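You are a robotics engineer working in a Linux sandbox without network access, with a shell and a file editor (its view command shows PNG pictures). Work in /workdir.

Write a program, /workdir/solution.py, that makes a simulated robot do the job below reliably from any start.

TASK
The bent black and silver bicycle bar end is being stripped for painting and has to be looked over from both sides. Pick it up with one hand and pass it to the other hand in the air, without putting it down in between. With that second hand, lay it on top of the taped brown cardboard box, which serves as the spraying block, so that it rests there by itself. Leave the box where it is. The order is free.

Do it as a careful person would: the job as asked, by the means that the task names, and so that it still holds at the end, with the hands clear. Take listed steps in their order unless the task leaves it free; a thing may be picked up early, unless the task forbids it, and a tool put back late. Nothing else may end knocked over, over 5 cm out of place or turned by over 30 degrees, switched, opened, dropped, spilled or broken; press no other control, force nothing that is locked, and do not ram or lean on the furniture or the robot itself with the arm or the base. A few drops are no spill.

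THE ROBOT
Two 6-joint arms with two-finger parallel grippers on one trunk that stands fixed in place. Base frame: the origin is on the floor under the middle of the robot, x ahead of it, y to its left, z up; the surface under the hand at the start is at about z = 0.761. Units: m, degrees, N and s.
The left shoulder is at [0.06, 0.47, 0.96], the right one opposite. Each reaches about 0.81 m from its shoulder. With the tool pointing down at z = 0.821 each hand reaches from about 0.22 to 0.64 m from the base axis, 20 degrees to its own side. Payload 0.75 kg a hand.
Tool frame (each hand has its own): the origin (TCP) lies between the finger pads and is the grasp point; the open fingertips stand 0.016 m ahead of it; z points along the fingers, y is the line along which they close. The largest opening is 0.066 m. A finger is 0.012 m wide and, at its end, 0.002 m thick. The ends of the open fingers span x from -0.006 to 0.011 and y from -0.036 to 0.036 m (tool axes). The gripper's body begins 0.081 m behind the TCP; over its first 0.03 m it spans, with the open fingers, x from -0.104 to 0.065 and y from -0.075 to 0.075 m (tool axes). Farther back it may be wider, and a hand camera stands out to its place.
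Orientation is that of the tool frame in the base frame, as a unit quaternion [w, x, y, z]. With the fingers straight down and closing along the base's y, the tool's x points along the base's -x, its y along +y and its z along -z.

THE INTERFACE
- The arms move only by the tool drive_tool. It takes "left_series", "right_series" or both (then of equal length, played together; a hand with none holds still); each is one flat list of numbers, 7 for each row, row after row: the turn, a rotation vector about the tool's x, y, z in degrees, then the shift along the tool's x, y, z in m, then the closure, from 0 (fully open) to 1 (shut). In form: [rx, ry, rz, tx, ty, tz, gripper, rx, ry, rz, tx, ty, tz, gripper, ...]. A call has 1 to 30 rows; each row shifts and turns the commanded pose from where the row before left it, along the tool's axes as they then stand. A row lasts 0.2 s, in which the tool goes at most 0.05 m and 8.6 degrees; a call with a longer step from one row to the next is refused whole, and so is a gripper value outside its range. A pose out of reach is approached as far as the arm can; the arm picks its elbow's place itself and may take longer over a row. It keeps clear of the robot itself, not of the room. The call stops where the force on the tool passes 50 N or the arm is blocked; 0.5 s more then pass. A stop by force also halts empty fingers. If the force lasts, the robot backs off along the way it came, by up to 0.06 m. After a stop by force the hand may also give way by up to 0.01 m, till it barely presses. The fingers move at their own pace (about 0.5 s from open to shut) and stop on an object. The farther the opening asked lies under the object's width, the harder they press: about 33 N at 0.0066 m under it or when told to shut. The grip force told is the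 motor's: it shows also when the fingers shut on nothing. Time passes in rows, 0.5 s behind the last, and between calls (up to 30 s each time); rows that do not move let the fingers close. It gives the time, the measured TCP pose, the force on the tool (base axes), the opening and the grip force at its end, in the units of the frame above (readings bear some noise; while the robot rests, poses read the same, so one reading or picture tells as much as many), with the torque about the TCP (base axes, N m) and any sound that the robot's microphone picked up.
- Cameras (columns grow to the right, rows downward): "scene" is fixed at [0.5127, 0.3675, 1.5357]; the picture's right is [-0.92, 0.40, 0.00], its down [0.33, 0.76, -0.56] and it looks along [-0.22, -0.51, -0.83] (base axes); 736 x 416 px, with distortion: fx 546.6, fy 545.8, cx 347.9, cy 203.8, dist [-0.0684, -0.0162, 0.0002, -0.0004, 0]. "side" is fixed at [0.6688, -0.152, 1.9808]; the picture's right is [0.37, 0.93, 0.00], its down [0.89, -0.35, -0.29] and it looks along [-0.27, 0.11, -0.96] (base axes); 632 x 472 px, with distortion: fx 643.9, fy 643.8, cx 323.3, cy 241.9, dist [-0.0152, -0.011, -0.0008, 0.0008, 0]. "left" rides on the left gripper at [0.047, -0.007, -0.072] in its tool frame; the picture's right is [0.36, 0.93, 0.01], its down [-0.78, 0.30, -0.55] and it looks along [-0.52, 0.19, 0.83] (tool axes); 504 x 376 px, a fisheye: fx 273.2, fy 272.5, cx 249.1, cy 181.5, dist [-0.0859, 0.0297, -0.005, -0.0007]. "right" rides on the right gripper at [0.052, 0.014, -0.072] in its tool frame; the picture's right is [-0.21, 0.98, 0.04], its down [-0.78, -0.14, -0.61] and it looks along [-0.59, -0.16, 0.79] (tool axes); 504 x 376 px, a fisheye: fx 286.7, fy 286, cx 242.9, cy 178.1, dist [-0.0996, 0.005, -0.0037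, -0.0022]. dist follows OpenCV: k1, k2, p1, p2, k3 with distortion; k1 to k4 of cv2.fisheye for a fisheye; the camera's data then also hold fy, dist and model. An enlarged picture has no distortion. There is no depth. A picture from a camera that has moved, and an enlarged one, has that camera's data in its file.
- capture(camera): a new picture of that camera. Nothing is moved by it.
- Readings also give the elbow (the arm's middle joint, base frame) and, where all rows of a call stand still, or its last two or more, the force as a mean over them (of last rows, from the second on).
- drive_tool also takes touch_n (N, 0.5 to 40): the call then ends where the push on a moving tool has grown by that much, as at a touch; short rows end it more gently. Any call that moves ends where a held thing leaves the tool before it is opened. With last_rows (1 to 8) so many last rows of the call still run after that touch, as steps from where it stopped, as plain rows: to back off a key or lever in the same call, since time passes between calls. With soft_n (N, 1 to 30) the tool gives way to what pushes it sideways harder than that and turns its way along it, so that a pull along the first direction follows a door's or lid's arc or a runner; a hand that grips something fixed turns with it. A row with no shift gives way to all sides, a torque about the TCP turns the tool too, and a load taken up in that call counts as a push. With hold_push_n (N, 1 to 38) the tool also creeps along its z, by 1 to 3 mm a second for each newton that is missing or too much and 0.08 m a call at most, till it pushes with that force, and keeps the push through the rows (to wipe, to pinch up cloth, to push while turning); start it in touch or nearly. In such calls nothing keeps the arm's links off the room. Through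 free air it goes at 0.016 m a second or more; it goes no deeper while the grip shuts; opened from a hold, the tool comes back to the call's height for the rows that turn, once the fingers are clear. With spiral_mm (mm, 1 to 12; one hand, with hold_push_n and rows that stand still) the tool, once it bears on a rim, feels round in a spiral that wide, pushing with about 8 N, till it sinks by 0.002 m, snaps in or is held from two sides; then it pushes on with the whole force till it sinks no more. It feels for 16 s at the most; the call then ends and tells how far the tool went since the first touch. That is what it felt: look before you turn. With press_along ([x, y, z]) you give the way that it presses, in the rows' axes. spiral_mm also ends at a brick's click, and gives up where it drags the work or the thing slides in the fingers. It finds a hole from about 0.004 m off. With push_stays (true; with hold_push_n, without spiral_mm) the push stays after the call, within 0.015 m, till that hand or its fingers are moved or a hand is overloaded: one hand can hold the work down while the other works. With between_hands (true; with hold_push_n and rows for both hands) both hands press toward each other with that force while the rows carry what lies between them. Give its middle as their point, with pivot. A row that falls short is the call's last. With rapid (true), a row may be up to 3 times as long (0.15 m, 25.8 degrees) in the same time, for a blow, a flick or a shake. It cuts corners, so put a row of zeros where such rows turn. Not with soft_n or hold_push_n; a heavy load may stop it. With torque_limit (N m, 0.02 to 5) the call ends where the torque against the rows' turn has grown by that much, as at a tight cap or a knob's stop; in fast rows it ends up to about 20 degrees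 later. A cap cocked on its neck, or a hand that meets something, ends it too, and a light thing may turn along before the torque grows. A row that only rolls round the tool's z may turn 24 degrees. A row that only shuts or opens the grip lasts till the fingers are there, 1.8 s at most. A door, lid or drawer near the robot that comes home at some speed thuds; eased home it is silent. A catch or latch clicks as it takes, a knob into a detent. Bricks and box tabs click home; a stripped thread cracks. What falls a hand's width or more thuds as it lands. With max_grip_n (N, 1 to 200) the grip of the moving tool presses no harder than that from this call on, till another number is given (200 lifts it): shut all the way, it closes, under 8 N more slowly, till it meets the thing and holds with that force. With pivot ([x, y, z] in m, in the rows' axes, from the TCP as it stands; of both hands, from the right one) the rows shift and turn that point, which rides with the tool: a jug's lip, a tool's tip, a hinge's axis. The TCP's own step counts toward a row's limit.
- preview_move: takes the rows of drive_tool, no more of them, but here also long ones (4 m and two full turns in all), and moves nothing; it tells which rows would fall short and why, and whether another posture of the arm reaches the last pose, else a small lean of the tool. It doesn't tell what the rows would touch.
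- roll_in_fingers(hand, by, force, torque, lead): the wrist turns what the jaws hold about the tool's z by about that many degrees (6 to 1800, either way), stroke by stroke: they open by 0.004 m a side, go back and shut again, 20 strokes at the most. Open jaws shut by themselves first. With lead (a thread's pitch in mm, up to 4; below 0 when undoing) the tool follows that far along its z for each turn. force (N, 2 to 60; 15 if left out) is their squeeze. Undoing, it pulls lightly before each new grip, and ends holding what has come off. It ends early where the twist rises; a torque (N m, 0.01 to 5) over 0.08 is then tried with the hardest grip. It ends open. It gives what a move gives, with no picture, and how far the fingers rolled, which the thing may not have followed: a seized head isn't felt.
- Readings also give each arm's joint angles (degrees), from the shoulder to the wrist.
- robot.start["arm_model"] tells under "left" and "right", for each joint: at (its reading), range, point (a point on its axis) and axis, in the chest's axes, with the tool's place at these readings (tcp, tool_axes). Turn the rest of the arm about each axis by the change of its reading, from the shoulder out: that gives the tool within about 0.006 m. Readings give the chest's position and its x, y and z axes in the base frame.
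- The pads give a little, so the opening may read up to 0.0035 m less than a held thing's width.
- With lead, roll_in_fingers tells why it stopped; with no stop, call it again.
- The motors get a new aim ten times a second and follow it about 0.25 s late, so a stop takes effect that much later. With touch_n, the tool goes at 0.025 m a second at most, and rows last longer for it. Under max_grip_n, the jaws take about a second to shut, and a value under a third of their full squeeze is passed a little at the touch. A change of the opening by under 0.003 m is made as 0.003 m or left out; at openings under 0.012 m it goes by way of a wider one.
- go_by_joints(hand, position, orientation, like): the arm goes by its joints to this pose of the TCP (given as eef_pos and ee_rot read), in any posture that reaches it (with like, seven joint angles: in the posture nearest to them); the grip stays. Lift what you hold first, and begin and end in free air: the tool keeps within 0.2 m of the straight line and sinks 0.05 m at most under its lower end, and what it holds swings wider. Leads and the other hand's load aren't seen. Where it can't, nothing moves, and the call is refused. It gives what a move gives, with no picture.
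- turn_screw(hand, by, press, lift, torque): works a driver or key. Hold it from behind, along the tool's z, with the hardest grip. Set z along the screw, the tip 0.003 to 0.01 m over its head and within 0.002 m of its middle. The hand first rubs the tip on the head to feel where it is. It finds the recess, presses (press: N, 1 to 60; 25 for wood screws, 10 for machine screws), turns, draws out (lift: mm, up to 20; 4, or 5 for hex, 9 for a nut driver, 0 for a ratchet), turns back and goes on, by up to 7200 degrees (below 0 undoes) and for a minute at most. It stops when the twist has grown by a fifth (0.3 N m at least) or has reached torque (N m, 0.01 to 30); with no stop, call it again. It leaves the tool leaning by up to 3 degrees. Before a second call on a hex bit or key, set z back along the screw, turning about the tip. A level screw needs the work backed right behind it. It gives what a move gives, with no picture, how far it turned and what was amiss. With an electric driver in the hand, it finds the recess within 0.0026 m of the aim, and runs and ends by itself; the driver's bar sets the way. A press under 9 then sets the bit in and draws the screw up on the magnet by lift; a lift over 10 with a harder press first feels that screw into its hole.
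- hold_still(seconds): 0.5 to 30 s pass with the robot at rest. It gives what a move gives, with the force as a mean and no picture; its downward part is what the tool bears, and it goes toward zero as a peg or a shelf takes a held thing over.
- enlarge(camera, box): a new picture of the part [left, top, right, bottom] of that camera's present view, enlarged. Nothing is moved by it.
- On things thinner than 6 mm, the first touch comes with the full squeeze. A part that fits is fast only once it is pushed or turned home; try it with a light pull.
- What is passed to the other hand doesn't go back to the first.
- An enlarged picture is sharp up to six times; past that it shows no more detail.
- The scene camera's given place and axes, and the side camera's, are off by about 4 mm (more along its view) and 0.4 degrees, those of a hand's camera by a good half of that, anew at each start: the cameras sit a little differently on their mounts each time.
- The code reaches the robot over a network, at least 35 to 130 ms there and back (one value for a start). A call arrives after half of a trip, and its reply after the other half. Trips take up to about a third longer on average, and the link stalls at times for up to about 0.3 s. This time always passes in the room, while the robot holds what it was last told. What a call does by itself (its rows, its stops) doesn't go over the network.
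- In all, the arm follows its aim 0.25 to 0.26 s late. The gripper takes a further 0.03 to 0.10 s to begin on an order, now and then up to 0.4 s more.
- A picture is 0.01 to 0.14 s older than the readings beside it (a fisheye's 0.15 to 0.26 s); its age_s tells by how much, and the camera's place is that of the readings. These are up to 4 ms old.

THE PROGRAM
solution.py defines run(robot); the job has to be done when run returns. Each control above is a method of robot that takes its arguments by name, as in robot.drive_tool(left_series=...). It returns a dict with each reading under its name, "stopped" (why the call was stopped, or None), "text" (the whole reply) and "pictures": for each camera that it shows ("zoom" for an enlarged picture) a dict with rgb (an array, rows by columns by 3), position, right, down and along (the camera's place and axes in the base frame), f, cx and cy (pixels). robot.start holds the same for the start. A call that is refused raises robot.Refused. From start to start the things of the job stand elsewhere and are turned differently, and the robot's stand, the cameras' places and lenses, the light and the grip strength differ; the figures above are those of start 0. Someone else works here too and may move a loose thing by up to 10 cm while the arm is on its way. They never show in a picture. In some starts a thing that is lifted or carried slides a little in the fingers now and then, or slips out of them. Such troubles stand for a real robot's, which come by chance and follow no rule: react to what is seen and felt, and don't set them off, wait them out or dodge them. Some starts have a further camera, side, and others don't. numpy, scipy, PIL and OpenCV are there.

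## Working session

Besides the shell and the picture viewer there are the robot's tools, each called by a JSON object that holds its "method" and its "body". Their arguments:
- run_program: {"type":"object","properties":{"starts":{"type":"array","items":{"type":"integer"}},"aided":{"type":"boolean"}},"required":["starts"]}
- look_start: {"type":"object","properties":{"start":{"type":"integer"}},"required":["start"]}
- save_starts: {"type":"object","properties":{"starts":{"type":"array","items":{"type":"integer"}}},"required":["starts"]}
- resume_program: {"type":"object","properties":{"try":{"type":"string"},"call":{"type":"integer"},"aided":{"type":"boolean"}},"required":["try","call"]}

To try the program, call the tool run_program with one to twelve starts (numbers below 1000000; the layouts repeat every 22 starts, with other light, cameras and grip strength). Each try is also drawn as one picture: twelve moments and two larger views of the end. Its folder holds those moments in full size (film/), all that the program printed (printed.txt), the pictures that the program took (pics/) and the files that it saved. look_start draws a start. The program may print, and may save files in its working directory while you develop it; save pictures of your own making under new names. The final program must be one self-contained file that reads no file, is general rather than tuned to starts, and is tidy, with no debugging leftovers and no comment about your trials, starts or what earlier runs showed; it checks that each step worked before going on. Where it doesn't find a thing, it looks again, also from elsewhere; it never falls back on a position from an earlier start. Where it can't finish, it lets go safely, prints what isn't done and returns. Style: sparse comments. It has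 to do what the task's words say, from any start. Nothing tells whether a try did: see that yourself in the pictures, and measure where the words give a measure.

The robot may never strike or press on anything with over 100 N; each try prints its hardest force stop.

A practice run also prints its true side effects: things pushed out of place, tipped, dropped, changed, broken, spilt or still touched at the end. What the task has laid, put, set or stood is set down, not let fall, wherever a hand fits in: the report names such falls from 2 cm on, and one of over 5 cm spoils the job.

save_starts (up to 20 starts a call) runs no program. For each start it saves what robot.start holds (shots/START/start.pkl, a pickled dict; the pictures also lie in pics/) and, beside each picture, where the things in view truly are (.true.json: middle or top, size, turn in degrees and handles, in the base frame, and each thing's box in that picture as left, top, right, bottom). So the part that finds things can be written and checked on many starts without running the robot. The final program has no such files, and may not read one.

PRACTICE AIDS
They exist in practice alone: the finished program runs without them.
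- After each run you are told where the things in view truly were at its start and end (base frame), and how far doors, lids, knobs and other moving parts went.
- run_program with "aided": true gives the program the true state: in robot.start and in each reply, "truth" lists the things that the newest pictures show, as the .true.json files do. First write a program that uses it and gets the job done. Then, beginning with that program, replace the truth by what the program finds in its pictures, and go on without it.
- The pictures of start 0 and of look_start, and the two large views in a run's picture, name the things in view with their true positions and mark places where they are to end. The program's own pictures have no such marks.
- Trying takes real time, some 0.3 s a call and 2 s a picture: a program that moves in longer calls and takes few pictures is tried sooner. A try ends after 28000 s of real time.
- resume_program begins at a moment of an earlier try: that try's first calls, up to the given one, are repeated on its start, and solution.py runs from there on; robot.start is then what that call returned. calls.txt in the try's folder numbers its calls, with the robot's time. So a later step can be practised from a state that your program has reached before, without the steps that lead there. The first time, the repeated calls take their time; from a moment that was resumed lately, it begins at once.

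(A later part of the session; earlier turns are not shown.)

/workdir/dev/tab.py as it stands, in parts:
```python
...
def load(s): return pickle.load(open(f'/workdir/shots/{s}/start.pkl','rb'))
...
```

{"method": "run_program", "body": {"starts": [22000,44002,66004,88006,13207,15408,17609,19811,24212,26417,28621]}}

```text
start 22000: the program ran to its end; ended at 110 s after 74 calls; force stops 0; side effects: none; picture: runs/023_start22000/film.png
truly, at the start (base frame, m): left bar end middle [0.435, 0.071, 0.775], turned -77.0 degrees; sanding disc carton middle [0.45, -0.161, 0.798], turned -146.0 degrees; pinch bolt middle [0.386, 0.152, 0.782], turned -77.0 degrees; hand brush middle [0.497, -0.395, 0.8], turned 6.0 degrees; filter door middle [0.698, -0.275, 0.963], turned to 0.0 degrees (shut 0.0, open 110.0); polishing mop middle [0.541, 0.233, 0.784], turned -115.0 degrees; extractor switch middle [0.694, -0.395, 1.05], turned to -0.0 degrees (shut 0.0, open 50.0)
truly, at the end (base frame, m): left bar end middle [0.462, -0.165, 0.849], turned -136.0 degrees; sanding disc carton middle [0.45, -0.161, 0.798], turned -146.0 degrees; hand brush middle [0.497, -0.395, 0.8], turned 6.0 degrees; pinch bolt middle [0.507, -0.082, 0.855], turned -136.0 degrees; polishing mop middle [0.541, 0.233, 0.784], turned -115.0 degrees; hex key middle [0.55, 0.366, 0.763], turned -36.0 degrees; bar of polishing compound middle [0.444, 0.518, 0.773], turned -43.0 degrees; filter door middle [0.698, -0.275, 0.963], turned to 0.0 degrees (shut 0.0, open 110.0); extractor switch middle [0.694, -0.395, 1.05], turned to -0.0 degrees (shut 0.0, open 50.0); alloy bar middle [0.456, -0.626, 0.765], turned -47.0 degrees; steel plate middle [0.561, -0.573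, 0.763], turned -75.0 degrees; dust drawer middle [0.738, -0.279, 0.833], slid to 0.0 (shut 0.0, open 0.09); sanding block middle [0.504, 0.641, 0.776], turned 53.0 degrees
truly, parts that move: filter door turns from 0 (shut) to 110 (open) degrees: 0 at the start, 0 to 0 on the way, 0 at the end; extractor switch turns from 0 (shut) to 50 (open) degrees: -0 at the start, -0 to -0 on the way, -0 at the end; table crank turns from 0 (shut) to 8000 (open) degrees: -0 at the start, -0 to -0 on the way, -0 at the end; dust drawer slides from 0 (shut) to 90 (open) mm: 0 at the start, 0 to 0 on the way, 0 at the end
Done: the bar end went from the left hand to the right and rests on the box.

start 44002: the program ran to its end; ended at 115 s after 77 calls; force stops 0; side effects: none; picture: runs/023_start44002/film.png
truly, at the start (base frame, m): left bar end middle [0.463, 0.149, 0.775], turned -46.0 degrees; sanding disc carton middle [0.317, -0.055, 0.795], turned 95.0 degrees; pinch bolt middle [0.38, 0.193, 0.782], turned -46.0 degrees; polishing mop middle [0.512, 0.312, 0.784], turned -150.0 degrees; filter door middle [0.56, -0.209, 0.963], turned to 0.0 degrees (shut 0.0, open 110.0); hex key middle [0.499, 0.413, 0.764], turned -33.0 degrees; hand brush middle [0.345, -0.303, 0.8], turned -1.0 degrees; filter cartridge middle [0.619, -0.218, 0.943], turned -91.0 degrees; extractor switch middle [0.541, -0.327, 1.05], turned to -0.0 degrees (shut 0.0, open 50.0); dust drawer middle [0.598, -0.218, 0.833], slid to 0.0 (shut 0.0, open 0.09); table vice screw middle [0.789, 0.21, 0.953], turned to 0.0 degrees (shut -634.0, open 2336.0); bar of polishing compound middle [0.444, 0.608, 0.774], turned -133.0 degrees; table crank middle [0.729, 0.015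, 0.816], turned to -0.0 degrees (shut 0.0, open 8000.0); table vice jaw middle [0.872, 0.216, 0.953], slid to 0.0 (shut -0.007, open 0.026); drill table middle [0.848, 0.166, 0.854], slid to -0.0 (shut 0.0, open 0.2); aluminium angle middle [0.661, -0.202, 1.262], turned -95.0 degrees
truly, at the end (base frame, m): left bar end middle [0.333, -0.059, 0.843], turned -126.0 degrees; sanding disc carton middle [0.317, -0.057, 0.795], turned 95.0 degrees; hand brush middle [0.345, -0.303, 0.8], turned -1.0 degrees; extractor switch middle [0.541, -0.327, 1.05], turned to -0.0 degrees (shut 0.0, open 50.0); filter door middle [0.56, -0.209, 0.963], turned to 0.0 degrees (shut 0.0, open 110.0); polishing mop middle [0.512, 0.312, 0.784], turned -150.0 degrees; filter cartridge middle [0.619, -0.218, 0.943], turned -91.0 degrees; pinch bolt middle [0.363, 0.03, 0.85], turned -126.0 degrees; hex key middle [0.499, 0.413, 0.764], turned -33.0 degrees; steel plate middle [0.376, -0.511, 0.764], turned -133.0 degrees; dust drawer middle [0.598, -0.218, 0.833], slid to 0.0 (shut 0.0, open 0.09); drill plug middle [0.611, -0.519, 0.876], turned -91.0 degrees; bar of polishing compound middle [0.444, 0.608, 0.774], turned -133.0 degrees; aluminium angle middle [0.661, -0.202, 1.262], turned -95.0 degrees
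truly, parts that move: filter door turns from 0 (shut) to 110 (open) degrees: 0 at the start, 0 to 0 on the way, 0 at the end; extractor switch turns from 0 (shut) to 50 (open) degrees: -0 at the start, -0 to -0 on the way, -0 at the end; dust drawer slides from 0 (shut) to 90 (open) mm: 0 at the start, 0 to 0 on the way, 0 at the end; table vice screw turns from -634 (shut) to 2336 (open) degrees: 0 at the start, 0 to 0 on the way, 0 at the end; table crank turns from 0 (shut) to 8000 (open) degrees: -0 at the start, -0 to -0 on the way, -0 at the end; table vice jaw slides from -7 (shut) to 26 (open) mm: 0 at the start, 0 to 0 on the way, 0 at the end; drill table slides from 0 (shut) to 200 (open) mm: -0 at the start, -0 to -0 on the way, -0 at the end
Done: the bar end went from the left hand to the right and rests on the box.

start 66004: the program ran to its end; ended at 111 s after 74 calls; force stops 0; side effects: none; picture: runs/023_start66004/film.png
truly, at the start (base frame, m): left bar end middle [0.429, 0.015, 0.765], turned -72.0 degrees; sanding disc carton middle [0.413, -0.195, 0.785], turned 59.0 degrees; filter door middle [0.578, -0.348, 0.952], turned to 0.0 degrees (shut 0.0, open 110.0); filter cartridge middle [0.637, -0.359, 0.932], turned -93.0 degrees; hand brush middle [0.361, -0.436, 0.789], turned -3.0 degrees; dust drawer middle [0.617, -0.358, 0.822], slid to 0.0 (shut 0.0, open 0.09); pinch bolt middle [0.374, 0.092, 0.771], turned -72.0 degrees; steel tube middle [0.742, -0.292, 1.198], turned -93.0 degrees; dark red tube middle [0.747, -0.265, 1.197], turned -93.0 degrees; thin alloy rod middle [0.754, -0.248, 1.196], turned -93.0 degrees; table crank middle [0.754, -0.129, 0.805], turned to -0.0 degrees (shut 0.0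, open 8000.0); drill cord middle [0.778, -0.546, 0.983]; hex key middle [0.497, 0.296, 0.753], turned -83.0 degrees
truly, at the end (base frame, m): left bar end middle [0.419, -0.2, 0.834], turned -112.0 degrees; sanding disc carton middle [0.413, -0.195, 0.785], turned 59.0 degrees; hand brush middle [0.361, -0.436, 0.789], turned -3.0 degrees; filter door middle [0.578, -0.348, 0.952], turned to 0.0 degrees (shut 0.0, open 110.0); pinch bolt middle [0.426, -0.106, 0.84], turned -112.0 degrees; hex key middle [0.497, 0.296, 0.753], turned -83.0 degrees; filter cartridge middle [0.637, -0.359, 0.932], turned -93.0 degrees; dust drawer middle [0.617, -0.358, 0.822], slid to 0.0 (shut 0.0, open 0.09); bar of polishing compound middle [0.514, 0.481, 0.763], turned -105.0 degrees; polishing mop middle [0.59, 0.21, 0.773], turned -129.0 degrees; alloy bar middle [0.288, -0.668, 0.754], turned -95.0 degrees; sanding block middle [0.574, 0.593, 0.765], turned -1.0 degrees
truly, parts that move: filter door turns from 0 (shut) to 110 (open) degrees: 0 at the start, 0 to 0 on the way, 0 at the end; dust drawer slides from 0 (shut) to 90 (open) mm: 0 at the start, 0 to 0 on the way, 0 at the end; table crank turns from 0 (shut) to 8000 (open) degrees: -0 at the start, -0 to -0 on the way, -0 at the end; table vice screw turns from -634 (shut) to 2336 (open) degrees: 0 at the start, 0 to 0 on the way, 0 at the end
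Done: the bar end went from the left hand to the right and rests on the box.

start 88006: the program ran to its end; ended at 102 s after 73 calls; force stops 0; side effects: none; picture: runs/023_start88006/film.png
truly, at the start (base frame, m): left bar end middle [0.403, 0.176, 0.777], turned -178.0 degrees; sanding disc carton middle [0.44, -0.114, 0.799], turned 64.0 degrees; filter door middle [0.612, -0.352, 0.964], turned to 0.0 degrees (shut 0.0, open 110.0); hand brush middle [0.393, -0.434, 0.802], turned -4.0 degrees; pinch bolt middle [0.492, 0.207, 0.783], turned -178.0 degrees; filter cartridge middle [0.671, -0.364, 0.945], turned -94.0 degrees; dust drawer middle [0.65, -0.362, 0.835], slid to 0.0 (shut 0.0, open 0.09); extractor switch middle [0.587, -0.469, 1.052], turned to -0.0 degrees (shut 0.0, open 50.0); polishing mop middle [0.614, 0.241, 0.786], turned -49.0 degrees; table crank middle [0.794, -0.137, 0.817], turned to -0.0 degrees (shut 0.0, open 8000.0)
truly, at the end (base frame, m): left bar end middle [0.448, -0.116, 0.85], turned -119.0 degrees; sanding disc carton middle [0.44, -0.115, 0.799], turned 64.0 degrees; hand brush middle [0.393, -0.434, 0.802], turned -4.0 degrees; filter door middle [0.612, -0.352, 0.964], turned to 0.0 degrees (shut 0.0, open 110.0); extractor switch middle [0.587, -0.469, 1.052], turned to -0.0 degrees (shut 0.0, open 50.0); pinch bolt middle [0.466, -0.024, 0.856], turned -119.0 degrees; filter cartridge middle [0.671, -0.364, 0.945], turned -94.0 degrees; hex key middle [0.602, 0.368, 0.765], turned -119.0 degrees; dust drawer middle [0.65, -0.362, 0.835], slid to 0.0 (shut 0.0, open 0.09); polishing mop middle [0.614, 0.241, 0.786], turned -49.0 degrees; bar of polishing compound middle [0.617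, 0.499, 0.775], turned -53.0 degrees; alloy bar middle [0.314, -0.667, 0.767], turned -42.0 degrees
truly, parts that move: filter door turns from 0 (shut) to 110 (open) degrees: 0 at the start, 0 to 0 on the way, 0 at the end; dust drawer slides from 0 (shut) to 90 (open) mm: 0 at the start, 0 to 0 on the way, 0 at the end; extractor switch turns from 0 (shut) to 50 (open) degrees: -0 at the start, -0 to -0 on the way, -0 at the end; table crank turns from 0 (shut) to 8000 (open) degrees: -0 at the start, -0 to -0 on the way, -0 at the end
Done: the bar end went from the left hand to the right and rests on the box.

start 13207: the program ran to its end; ended at 116 s after 81 calls; force stops 0; side effects: none; picture: runs/023_start13207/film.png
truly, at the start (base frame, m): left bar end middle [0.499, 0.032, 0.782], turned 126.0 degrees; sanding disc carton middle [0.492, -0.382, 0.8], turned -165.0 degrees; pinch bolt middle [0.575, -0.024, 0.788], turned 126.0 degrees; filter door middle [0.668, -0.475, 0.969], turned to 0.0 degrees (shut 0.0, open 110.0); hand brush middle [0.455, -0.574, 0.806], turned 0.0 degrees; extractor switch middle [0.652, -0.594, 1.056], turned to -0.0 degrees (shut 0.0, open 50.0); filter cartridge middle [0.727, -0.483, 0.949], turned -90.0 degrees; polishing mop middle [0.663, -0.042, 0.79], turned -74.0 degrees; hex key middle [0.667, 0.104, 0.77], turned -109.0 degrees; dust drawer middle [0.707, -0.483, 0.839], slid to 0.0 (shut 0.0, open 0.09); bar of polishing compound middle [0.593, 0.258, 0.78], turned -30.0 degrees
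truly, at the end (base frame, m): left bar end middle [0.49, -0.375, 0.847], turned 35.0 degrees; sanding disc carton middle [0.492, -0.382, 0.8], turned -165.0 degrees; pinch bolt middle [0.433, -0.45, 0.853], turned 35.0 degrees; filter door middle [0.668, -0.475, 0.969], turned to 0.0 degrees (shut 0.0, open 110.0); hand brush middle [0.455, -0.574, 0.806], turned 0.0 degrees; extractor switch middle [0.652, -0.594, 1.056], turned to -0.0 degrees (shut 0.0, open 50.0); filter cartridge middle [0.727, -0.483, 0.949], turned -90.0 degrees; dust drawer middle [0.707, -0.483, 0.839], slid to 0.0 (shut 0.0, open 0.09); bar of polishing compound middle [0.593, 0.258, 0.78], turned -30.0 degrees; sanding block middle [0.661, 0.368, 0.782], turned -43.0 degrees; steel tube middle [0.829, -0.411, 1.215], turned -90.0 degrees; dark red tube middle [0.833, -0.384, 1.214], turned -90.0 degrees; thin alloy rod middle [0.838, -0.367, 1.213], turned -90.0 degrees; table crank middle [0.833, -0.248, 0.822], turned to -0.0 degrees (shut 0.0, open 8000.0); hex key middle [0.667, 0.104, 0.77], turned -109.0 degrees
truly, parts that move: filter door turns from 0 (shut) to 110 (open) degrees: 0 at the start, 0 to 0 on the way, 0 at the end; extractor switch turns from 0 (shut) to 50 (open) degrees: -0 at the start, -0 to -0 on the way, -0 at the end; dust drawer slides from 0 (shut) to 90 (open) mm: 0 at the start, 0 to 0 on the way, 0 at the end; table vice screw turns from -634 (shut) to 2336 (open) degrees: 0 at the start, 0 to 0 on the way, 0 at the end; table crank turns from 0 (shut) to 8000 (open) degrees: -0 at the start, -0 to -0 on the way, -0 at the end
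Done: the bar end went from the left hand to the right and rests on the box.

start 15408: the program ran to its end; ended at 119 s after 77 calls; force stops 0; side effects: none; picture: runs/023_start15408/film.png
truly, at the start (base frame, m): left bar end middle [0.495, 0.094, 0.772], turned -29.0 degrees; sanding disc carton middle [0.378, -0.116, 0.794], turned -162.0 degrees; pinch bolt middle [0.402, 0.113, 0.779], turned -29.0 degrees; polishing mop middle [0.543, 0.271, 0.781], turned -93.0 degrees; hand brush middle [0.381, -0.243, 0.797], turned -4.0 degrees; extractor switch middle [0.576, -0.276, 1.047], turned to -0.0 degrees (shut 0.0, open 50.0); filter door middle [0.6, -0.159, 0.96], turned to 0.0 degrees (shut 0.0, open 110.0); hex key middle [0.547, 0.379, 0.761], turned -37.0 degrees; filter cartridge middle [0.658, -0.17, 0.94], turned -94.0 degrees; dust drawer middle [0.638, -0.169, 0.83], slid to 0.0 (shut 0.0, open 0.09); extractor fan middle [0.656, -0.342, 0.958], turned to 0.0 degrees (shut 0.0, open 360.0); table crank middle [0.779, 0.058, 0.813], turned to -0.0 degrees (shut 0.0, open 8000.0); alloy bar middle [0.316, -0.467, 0.762], turned -62.0 degrees
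truly, at the end (base frame, m): left bar end middle [0.382, -0.124, 0.845], turned -145.0 degrees; sanding disc carton middle [0.378, -0.116, 0.794], turned -162.0 degrees; hand brush middle [0.381, -0.243, 0.797], turned -4.0 degrees; extractor switch middle [0.576, -0.276, 1.047], turned to -0.0 degrees (shut 0.0, open 50.0); alloy bar middle [0.316, -0.467, 0.762], turned -62.0 degrees; filter door middle [0.6, -0.159, 0.96], turned to 0.0 degrees (shut 0.0, open 110.0); pinch bolt middle [0.439, -0.049, 0.851], turned -145.0 degrees; polishing mop middle [0.543, 0.271, 0.781], turned -93.0 degrees; hex key middle [0.547, 0.379, 0.761], turned -37.0 degrees; extractor fan middle [0.656, -0.342, 0.958], turned to 0.0 degrees (shut 0.0, open 360.0); steel plate middle [0.446, -0.513, 0.761], turned -90.0 degrees; filter cartridge middle [0.658, -0.17, 0.94], turned -94.0 degrees; lab beaker middle [0.312, -0.602, 0.806], turned -150.0 degrees; drill plug middle [0.638, -0.47, 0.873], turned -94.0 degrees; dust drawer middle [0.638, -0.169, 0.83], slid to 0.0 (shut 0.0, open 0.09); bar of polishing compound middle [0.588, 0.534, 0.771], turned -118.0 degrees
truly, parts that move: extractor switch turns from 0 (shut) to 50 (open) degrees: -0 at the start, -0 to -0 on the way, -0 at the end; filter door turns from 0 (shut) to 110 (open) degrees: 0 at the start, 0 to 0 on the way, 0 at the end; dust drawer slides from 0 (shut) to 90 (open) mm: 0 at the start, 0 to 0 on the way, 0 at the end; extractor fan turns from 0 (shut) to 360 (open) degrees: 0 at the start, 0 to 0 on the way, 0 at the end; table crank turns from 0 (shut) to 8000 (open) degrees: -0 at the start, -0 to -0 on the way, -0 at the end
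Done: the bar end went from the left hand to the right and rests on the box.

start 17609: the program ran to its end; ended at 120 s after 72 calls; force stops 0; side effects: none; picture: runs/023_start17609/film.png
truly, at the start (base frame, m): left bar end middle [0.382, 0.09, 0.777], turned 118.0 degrees; sanding disc carton middle [0.505, -0.171, 0.795], turned -150.0 degrees; filter door middle [0.641, -0.344, 0.964], turned to 0.0 degrees (shut 0.0, open 110.0); hand brush middle [0.423, -0.43, 0.801], turned -3.0 degrees; pinch bolt middle [0.449, 0.024, 0.783], turned 118.0 degrees; extractor switch middle [0.619, -0.461, 1.052], turned to -0.0 degrees (shut 0.0, open 50.0); dust drawer middle [0.68, -0.354, 0.834], slid to 0.0 (shut 0.0, open 0.09); polishing mop middle [0.59, 0.101, 0.785], turned -84.0 degrees
truly, at the end (base frame, m): left bar end middle [0.509, -0.174, 0.842], turned -140.0 degrees; sanding disc carton middle [0.505, -0.171, 0.795], turned -150.0 degrees; hand brush middle [0.423, -0.43, 0.801], turned -3.0 degrees; filter door middle [0.641, -0.344, 0.964], turned to 0.0 degrees (shut 0.0, open 110.0); extractor switch middle [0.619, -0.461, 1.052], turned to -0.0 degrees (shut 0.0, open 50.0); pinch bolt middle [0.561, -0.095, 0.848], turned -140.0 degrees; bar of polishing compound middle [0.609, 0.366, 0.775], turned -136.0 degrees; dust drawer middle [0.68, -0.354, 0.834], slid to 0.0 (shut 0.0, open 0.09); polishing mop middle [0.59, 0.101, 0.785], turned -84.0 degrees; hex key middle [0.667, 0.205, 0.765], turned -53.0 degrees; alloy bar middle [0.345, -0.652, 0.766], turned -87.0 degrees; steel plate middle [0.49, -0.626, 0.765], turned -78.0 degrees; sanding block middle [0.662, 0.478, 0.777], turned -24.0 degrees
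truly, parts that move: filter door turns from 0 (shut) to 110 (open) degrees: 0 at the start, 0 to 0 on the way, 0 at the end; extractor switch turns from 0 (shut) to 50 (open) degrees: -0 at the start, -0 to -0 on the way, -0 at the end; dust drawer slides from 0 (shut) to 90 (open) mm: 0 at the start, 0 to 0 on the way, 0 at the end; table crank turns from 0 (shut) to 8000 (open) degrees: -0 at the start, -0 to -0 on the way, -0 at the end
Done: the bar end went from the left hand to the right and rests on the box.

start 19811: the program ran to its end; ended at 171 s after 112 calls; force stops 0; side effects: none; picture: runs/023_start19811/film.png
truly, at the start (base frame, m): left bar end middle [0.414, -0.075, 0.78], turned 153.0 degrees; sanding disc carton middle [0.513, -0.284, 0.802], turned -2.0 degrees; pinch bolt middle [0.507, -0.09, 0.786], turned 153.0 degrees; hand brush middle [0.423, -0.499, 0.804], turned -7.0 degrees; filter door middle [0.646, -0.427, 0.967], turned to 0.0 degrees (shut 0.0, open 110.0); polishing mop middle [0.563, 0.076, 0.788], turned -51.0 degrees; extractor switch middle [0.616, -0.542, 1.055], turned to -0.0 degrees (shut 0.0, open 50.0); hex key middle [0.576, 0.23, 0.768], turned -68.0 degrees; dust drawer middle [0.683, -0.439, 0.837], slid to 0.0 (shut 0.0, open 0.09); aluminium angle middle [0.747, -0.429, 1.266], turned -101.0 degrees
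truly, at the end (base frame, m): left bar end middle [0.518, -0.267, 0.852], turned -42.0 degrees; sanding disc carton middle [0.514, -0.284, 0.802], turned -2.0 degrees; hand brush middle [0.423, -0.499, 0.804], turned -7.0 degrees; filter door middle [0.646, -0.427, 0.967], turned to 0.0 degrees (shut 0.0, open 110.0); hex key middle [0.576, 0.23, 0.768], turned -68.0 degrees; bar of polishing compound middle [0.58, 0.419, 0.778], turned -49.0 degrees; extractor switch middle [0.616, -0.542, 1.055], turned to -0.0 degrees (shut 0.0, open 50.0); polishing mop middle [0.563, 0.076, 0.788], turned -51.0 degrees; dust drawer middle [0.683, -0.439, 0.837], slid to 0.0 (shut 0.0, open 0.09)
truly, parts that move: filter door turns from 0 (shut) to 110 (open) degrees: 0 at the start, 0 to 0 on the way, 0 at the end; extractor switch turns from 0 (shut) to 50 (open) degrees: -0 at the start, -0 to -0 on the way, -0 at the end; dust drawer slides from 0 (shut) to 90 (open) mm: 0 at the start, 0 to 0 on the way, 0 at the end; table crank turns from 0 (shut) to 8000 (open) degrees: -0 at the start, -0 to -0 on the way, -0 at the end
Setback: the left hand stopped: stopped in row 7 (left hand): the held thing left the tool; the commanded pose is now the measured one
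Done: the bar end went from the left hand to the right and rests on the box.

start 24212: the program ran to its end; ended at 143 s after 76 calls; force stops 0; side effects: none; picture: runs/023_start24212/film.png
truly, at the start (base frame, m): left bar end middle [0.493, 0.021, 0.777], turned -34.0 degrees; sanding disc carton middle [0.502, -0.21, 0.799], turned 135.0 degrees; pinch bolt middle [0.402, 0.047, 0.783], turned -34.0 degrees; hand brush middle [0.435, -0.448, 0.801], turned 3.0 degrees; filter door middle [0.641, -0.337, 0.964], turned to 0.0 degrees (shut 0.0, open 110.0); extractor switch middle [0.633, -0.456, 1.052], turned to -0.0 degrees (shut 0.0, open 50.0); dust drawer middle [0.681, -0.342, 0.835], slid to 0.0 (shut 0.0, open 0.09); hex key middle [0.447, 0.313, 0.765], turned -75.0 degrees; polishing mop middle [0.581, 0.175, 0.786], turned -31.0 degrees
truly, at the end (base frame, m): left bar end middle [0.507, -0.211, 0.85], turned 93.0 degrees; sanding disc carton middle [0.502, -0.209, 0.799], turned 135.0 degrees; pinch bolt middle [0.54, -0.299, 0.856], turned 93.0 degrees; hand brush middle [0.435, -0.448, 0.801], turned 3.0 degrees; hex key middle [0.447, 0.313, 0.765], turned -75.0 degrees; filter door middle [0.641, -0.337, 0.964], turned to 0.0 degrees (shut 0.0, open 110.0); bar of polishing compound middle [0.463, 0.477, 0.775], turned -133.0 degrees; polishing mop middle [0.581, 0.175, 0.786], turned -31.0 degrees; dust drawer middle [0.681, -0.342, 0.835], slid to 0.0 (shut 0.0, open 0.09); sanding block middle [0.507, 0.601, 0.778], turned -14.0 degrees; alloy bar middle [0.394, -0.671, 0.767], turned -133.0 degrees
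truly, parts that move: filter door turns from 0 (shut) to 110 (open) degrees: 0 at the start, 0 to 0 on the way, 0 at the end; extractor switch turns from 0 (shut) to 50 (open) degrees: -0 at the start, -0 to -0 on the way, -0 at the end; dust drawer slides from 0 (shut) to 90 (open) mm: 0 at the start, 0 to 0 on the way, 0 at the end; table crank turns from 0 (shut) to 8000 (open) degrees: -0 at the start, -0 to -0 on the way, -0 at the end; table vice screw turns from -634 (shut) to 2336 (open) degrees: 0 at the start, 0 to 0 on the way, 0 at the end; drill table slides from 0 (shut) to 200 (open) mm: -0 at the start, -0 to -0 on the way, -0 at the end
Done: the bar end went from the left hand to the right and rests on the box.

start 26417: the program ran to its end; ended at 105 s after 73 calls; force stops 0; side effects: none; picture: runs/023_start26417/film.png
truly, at the start (base frame, m): left bar end middle [0.449, 0.138, 0.783], turned 160.0 degrees; sanding disc carton middle [0.457, -0.23, 0.804], turned -69.0 degrees; hex key middle [0.617, 0.263, 0.771], turned -35.0 degrees; hand brush middle [0.498, -0.396, 0.807], turned 6.0 degrees; filter door middle [0.7, -0.276, 0.97], turned to 0.0 degrees (shut 0.0, open 110.0); polishing mop middle [0.69, 0.148, 0.791], turned -59.0 degrees; bar of polishing compound middle [0.578, 0.4, 0.781], turned -40.0 degrees; extractor switch middle [0.696, -0.395, 1.057], turned to -0.0 degrees (shut 0.0, open 50.0)
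truly, at the end (base frame, m): left bar end middle [0.476, -0.23, 0.855], turned -110.0 degrees; sanding disc carton middle [0.456, -0.23, 0.804], turned -69.0 degrees; hand brush middle [0.498, -0.396, 0.807], turned 6.0 degrees; pinch bolt middle [0.481, -0.135, 0.861], turned -110.0 degrees; filter door middle [0.7, -0.276, 0.97], turned to 0.0 degrees (shut 0.0, open 110.0); extractor switch middle [0.696, -0.395, 1.057], turned to -0.0 degrees (shut 0.0, open 50.0); dust drawer middle [0.74, -0.28, 0.84], slid to 0.0 (shut 0.0, open 0.09); bar of polishing compound middle [0.578, 0.4, 0.781], turned -40.0 degrees; hex key middle [0.617, 0.263, 0.771], turned -35.0 degrees; steel plate middle [0.61, -0.601, 0.771], turned -101.0 degrees; alloy bar middle [0.468, -0.637, 0.772], turned -99.0 degrees; sanding block middle [0.601, 0.526, 0.783], turned -24.0 degrees; drill plug middle [0.789, -0.577, 0.883], turned -84.0 degrees; aluminium angle middle [0.8, -0.256, 1.269], turned -88.0 degrees
truly, parts that move: filter door turns from 0 (shut) to 110 (open) degrees: 0 at the start, 0 to 0 on the way, 0 at the end; extractor switch turns from 0 (shut) to 50 (open) degrees: -0 at the start, -0 to -0 on the way, -0 at the end; table vice screw turns from -634 (shut) to 2336 (open) degrees: 0 at the start, 0 to 0 on the way, 0 at the end; table crank turns from 0 (shut) to 8000 (open) degrees: -0 at the start, -0 to -0 on the way, -0 at the end; dust drawer slides from 0 (shut) to 90 (open) mm: 0 at the start, 0 to 0 on the way, 0 at the end
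Done: the bar end went from the left hand to the right and rests on the box.

start 28621: the program ran to its end; ended at 110 s after 73 calls; force stops 0; side effects: none; picture: runs/023_start28621/film.png
truly, at the start (base frame, m): left bar end middle [0.348, 0.085, 0.778], turned 130.0 degrees; sanding disc carton middle [0.417, -0.156, 0.797], turned -129.0 degrees; hand brush middle [0.462, -0.435, 0.802], turned 6.0 degrees; filter door middle [0.663, -0.315, 0.965], turned to 0.0 degrees (shut 0.0, open 110.0); polishing mop middle [0.557, 0.176, 0.786], turned -74.0 degrees; hex key middle [0.515, 0.281, 0.766], turned -46.0 degrees; extractor switch middle [0.66, -0.434, 1.052], turned to -0.0 degrees (shut 0.0, open 50.0)
truly, at the end (base frame, m): left bar end middle [0.426, -0.156, 0.846], turned -120.0 degrees; sanding disc carton middle [0.415, -0.158, 0.797], turned -130.0 degrees; hand brush middle [0.462, -0.435, 0.802], turned 6.0 degrees; pinch bolt middle [0.447, -0.065, 0.852], turned -120.0 degrees; hex key middle [0.515, 0.281, 0.766], turned -46.0 degrees; bar of polishing compound middle [0.511, 0.456, 0.776], turned -120.0 degrees; filter door middle [0.663, -0.315, 0.965], turned to 0.0 degrees (shut 0.0, open 110.0); polishing mop middle [0.557, 0.176, 0.786], turned -74.0 degrees; extractor switch middle [0.66, -0.434, 1.052], turned to -0.0 degrees (shut 0.0, open 50.0); dust drawer middle [0.703, -0.318, 0.835], slid to 0.0 (shut 0.0, open 0.09); steel plate middle [0.506, -0.608, 0.766], turned -100.0 degrees; sanding block middle [0.565, 0.585, 0.778], turned 26.0 degrees
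truly, parts that move: filter door turns from 0 (shut) to 110 (open) degrees: 0 at the start, 0 to 0 on the way, 0 at the end; extractor switch turns from 0 (shut) to 50 (open) degrees: -0 at the start, -0 to -0 on the way, -0 at the end; dust drawer slides from 0 (shut) to 90 (open) mm: 0 at the start, 0 to 0 on the way, 0 at the end; table crank turns from 0 (shut) to 8000 (open) degrees: -0 at the start, -0 to -0 on the way, -0 at the end; table vice screw turns from -634 (shut) to 2336 (open) degrees: 0 at the start, 0 to 0 on the way, 0 at the end
Done: the bar end went from the left hand to the right and rests on the box.
```

View /workdir/runs/023_start19811/film.png

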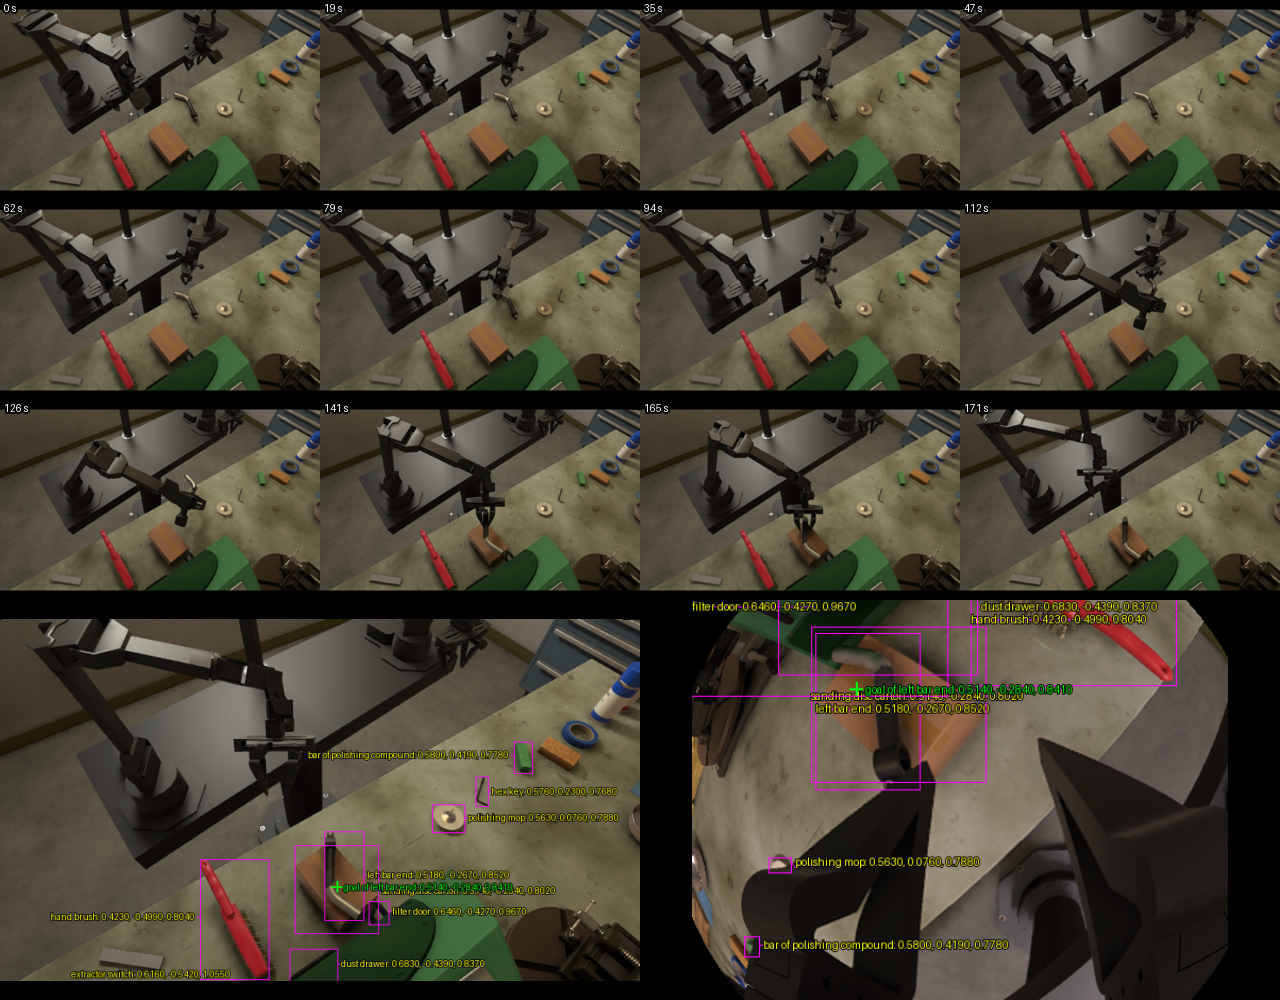

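```bash
cd /workdir && ls runs/023_start19811/film runs/023_start19811/pics | tr '\n' ' ' | cut -c1-900; cp solution.py dev/solution_023.py
```

```text
runs/023_start19811/film: 00_0s.png 01_19s.png 02_35s.png 03_47s.png 04_62s.png 05_79s.png 06_94s.png 07_112s.png 08_126s.png 09_141s.png 10_165s.png 11_171s.png  runs/023_start19811/pics: 000_left.json 000_left.png 000_right.json 000_right.png 000_scene.json 000_scene.png 000_side.json 000_side.png 006_left.json 006_left.png 010_left.json 010_left.png 024_left.json 024_left.png 032_scene.json 032_scene.png 033_side.json 033_side.png 035_left.json 035_left.png 037_right.json 037_right.png 041_left.json 041_left.png 045_left.json 045_left.png 060_left.json 060_left.png 070_left.json 070_left.png 075_left.json 075_left.png 079_right.json 079_right.png 084_right.json 084_right.png 087_right.json 087_right.png 095_right.json 095_right.png 100_right.json 100_right.png 101_scene.json 101_scene.png 102_side.json 102_side.png 105_right.json 105_right.png 126_right.json 126_right.png 131_right.js
```

```bash
cd /workdir && python - <<'E'
import glob,json,cv2,numpy as np
box={22000:(.45,-.161),44002:(.317,-.057),66004:(.413,-.195),88006:(.44,-.115),13207:(.492,-.382),15408:(.378,-.116),17609:(.505,-.171),19811:(.514,-.284),24212:(.502,-.209),26417:(.456,-.23),28621:(.415,-.158)}
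ims=[]
for s,xy in box.items():
    f=sorted(glob.glob(f'runs/023_start{s}/pics/*_scene.png'))[-1]; c=json.load(open(f[:-3]+'json')); im=cv2.imread(f)
    d=np.r_[xy,0.83]-c['position']; z=d@c['along']; u=c['cx']+c['f']*(d@c['right'])/z; v=c['cy']+c['f']*(d@c['down'])/z; k=220/(0.3*c['f']/z)
    im=cv2.warpAffine(im,np.array([[k,0,110-k*u],[0,k,110-k*v]]),(220,220),flags=cv2.INTER_CUBIC); cv2.putText(im,str(s),(3,14),0,.5,(0,255,255)); ims.append(im)
ims.append(ims[0]*0); cv2.imwrite('dev/ends.png',np.vstack([np.hstack(ims[:6]),np.hstack(ims[6:])]))
E
grep -nE "truth|open\(|pickle|imwrite|print\(" solution.py; cmp solution.py dev/solution_023.py && echo same
```

```text
1227:        print("Not done: " + ("" if self.passed else "the bar end wasn't passed to the other hand, and ")
1248:                print(f"Setback: {mishap}")
1259:        print("Done: the bar end went from the left hand to the right and rests on the box.")
same
```

View /workdir/dev/ends.png

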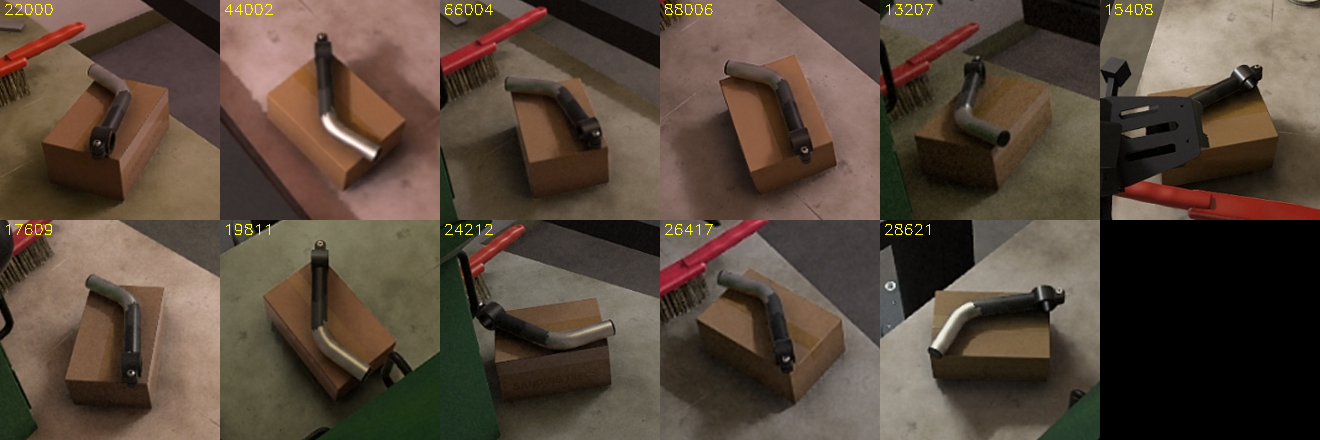

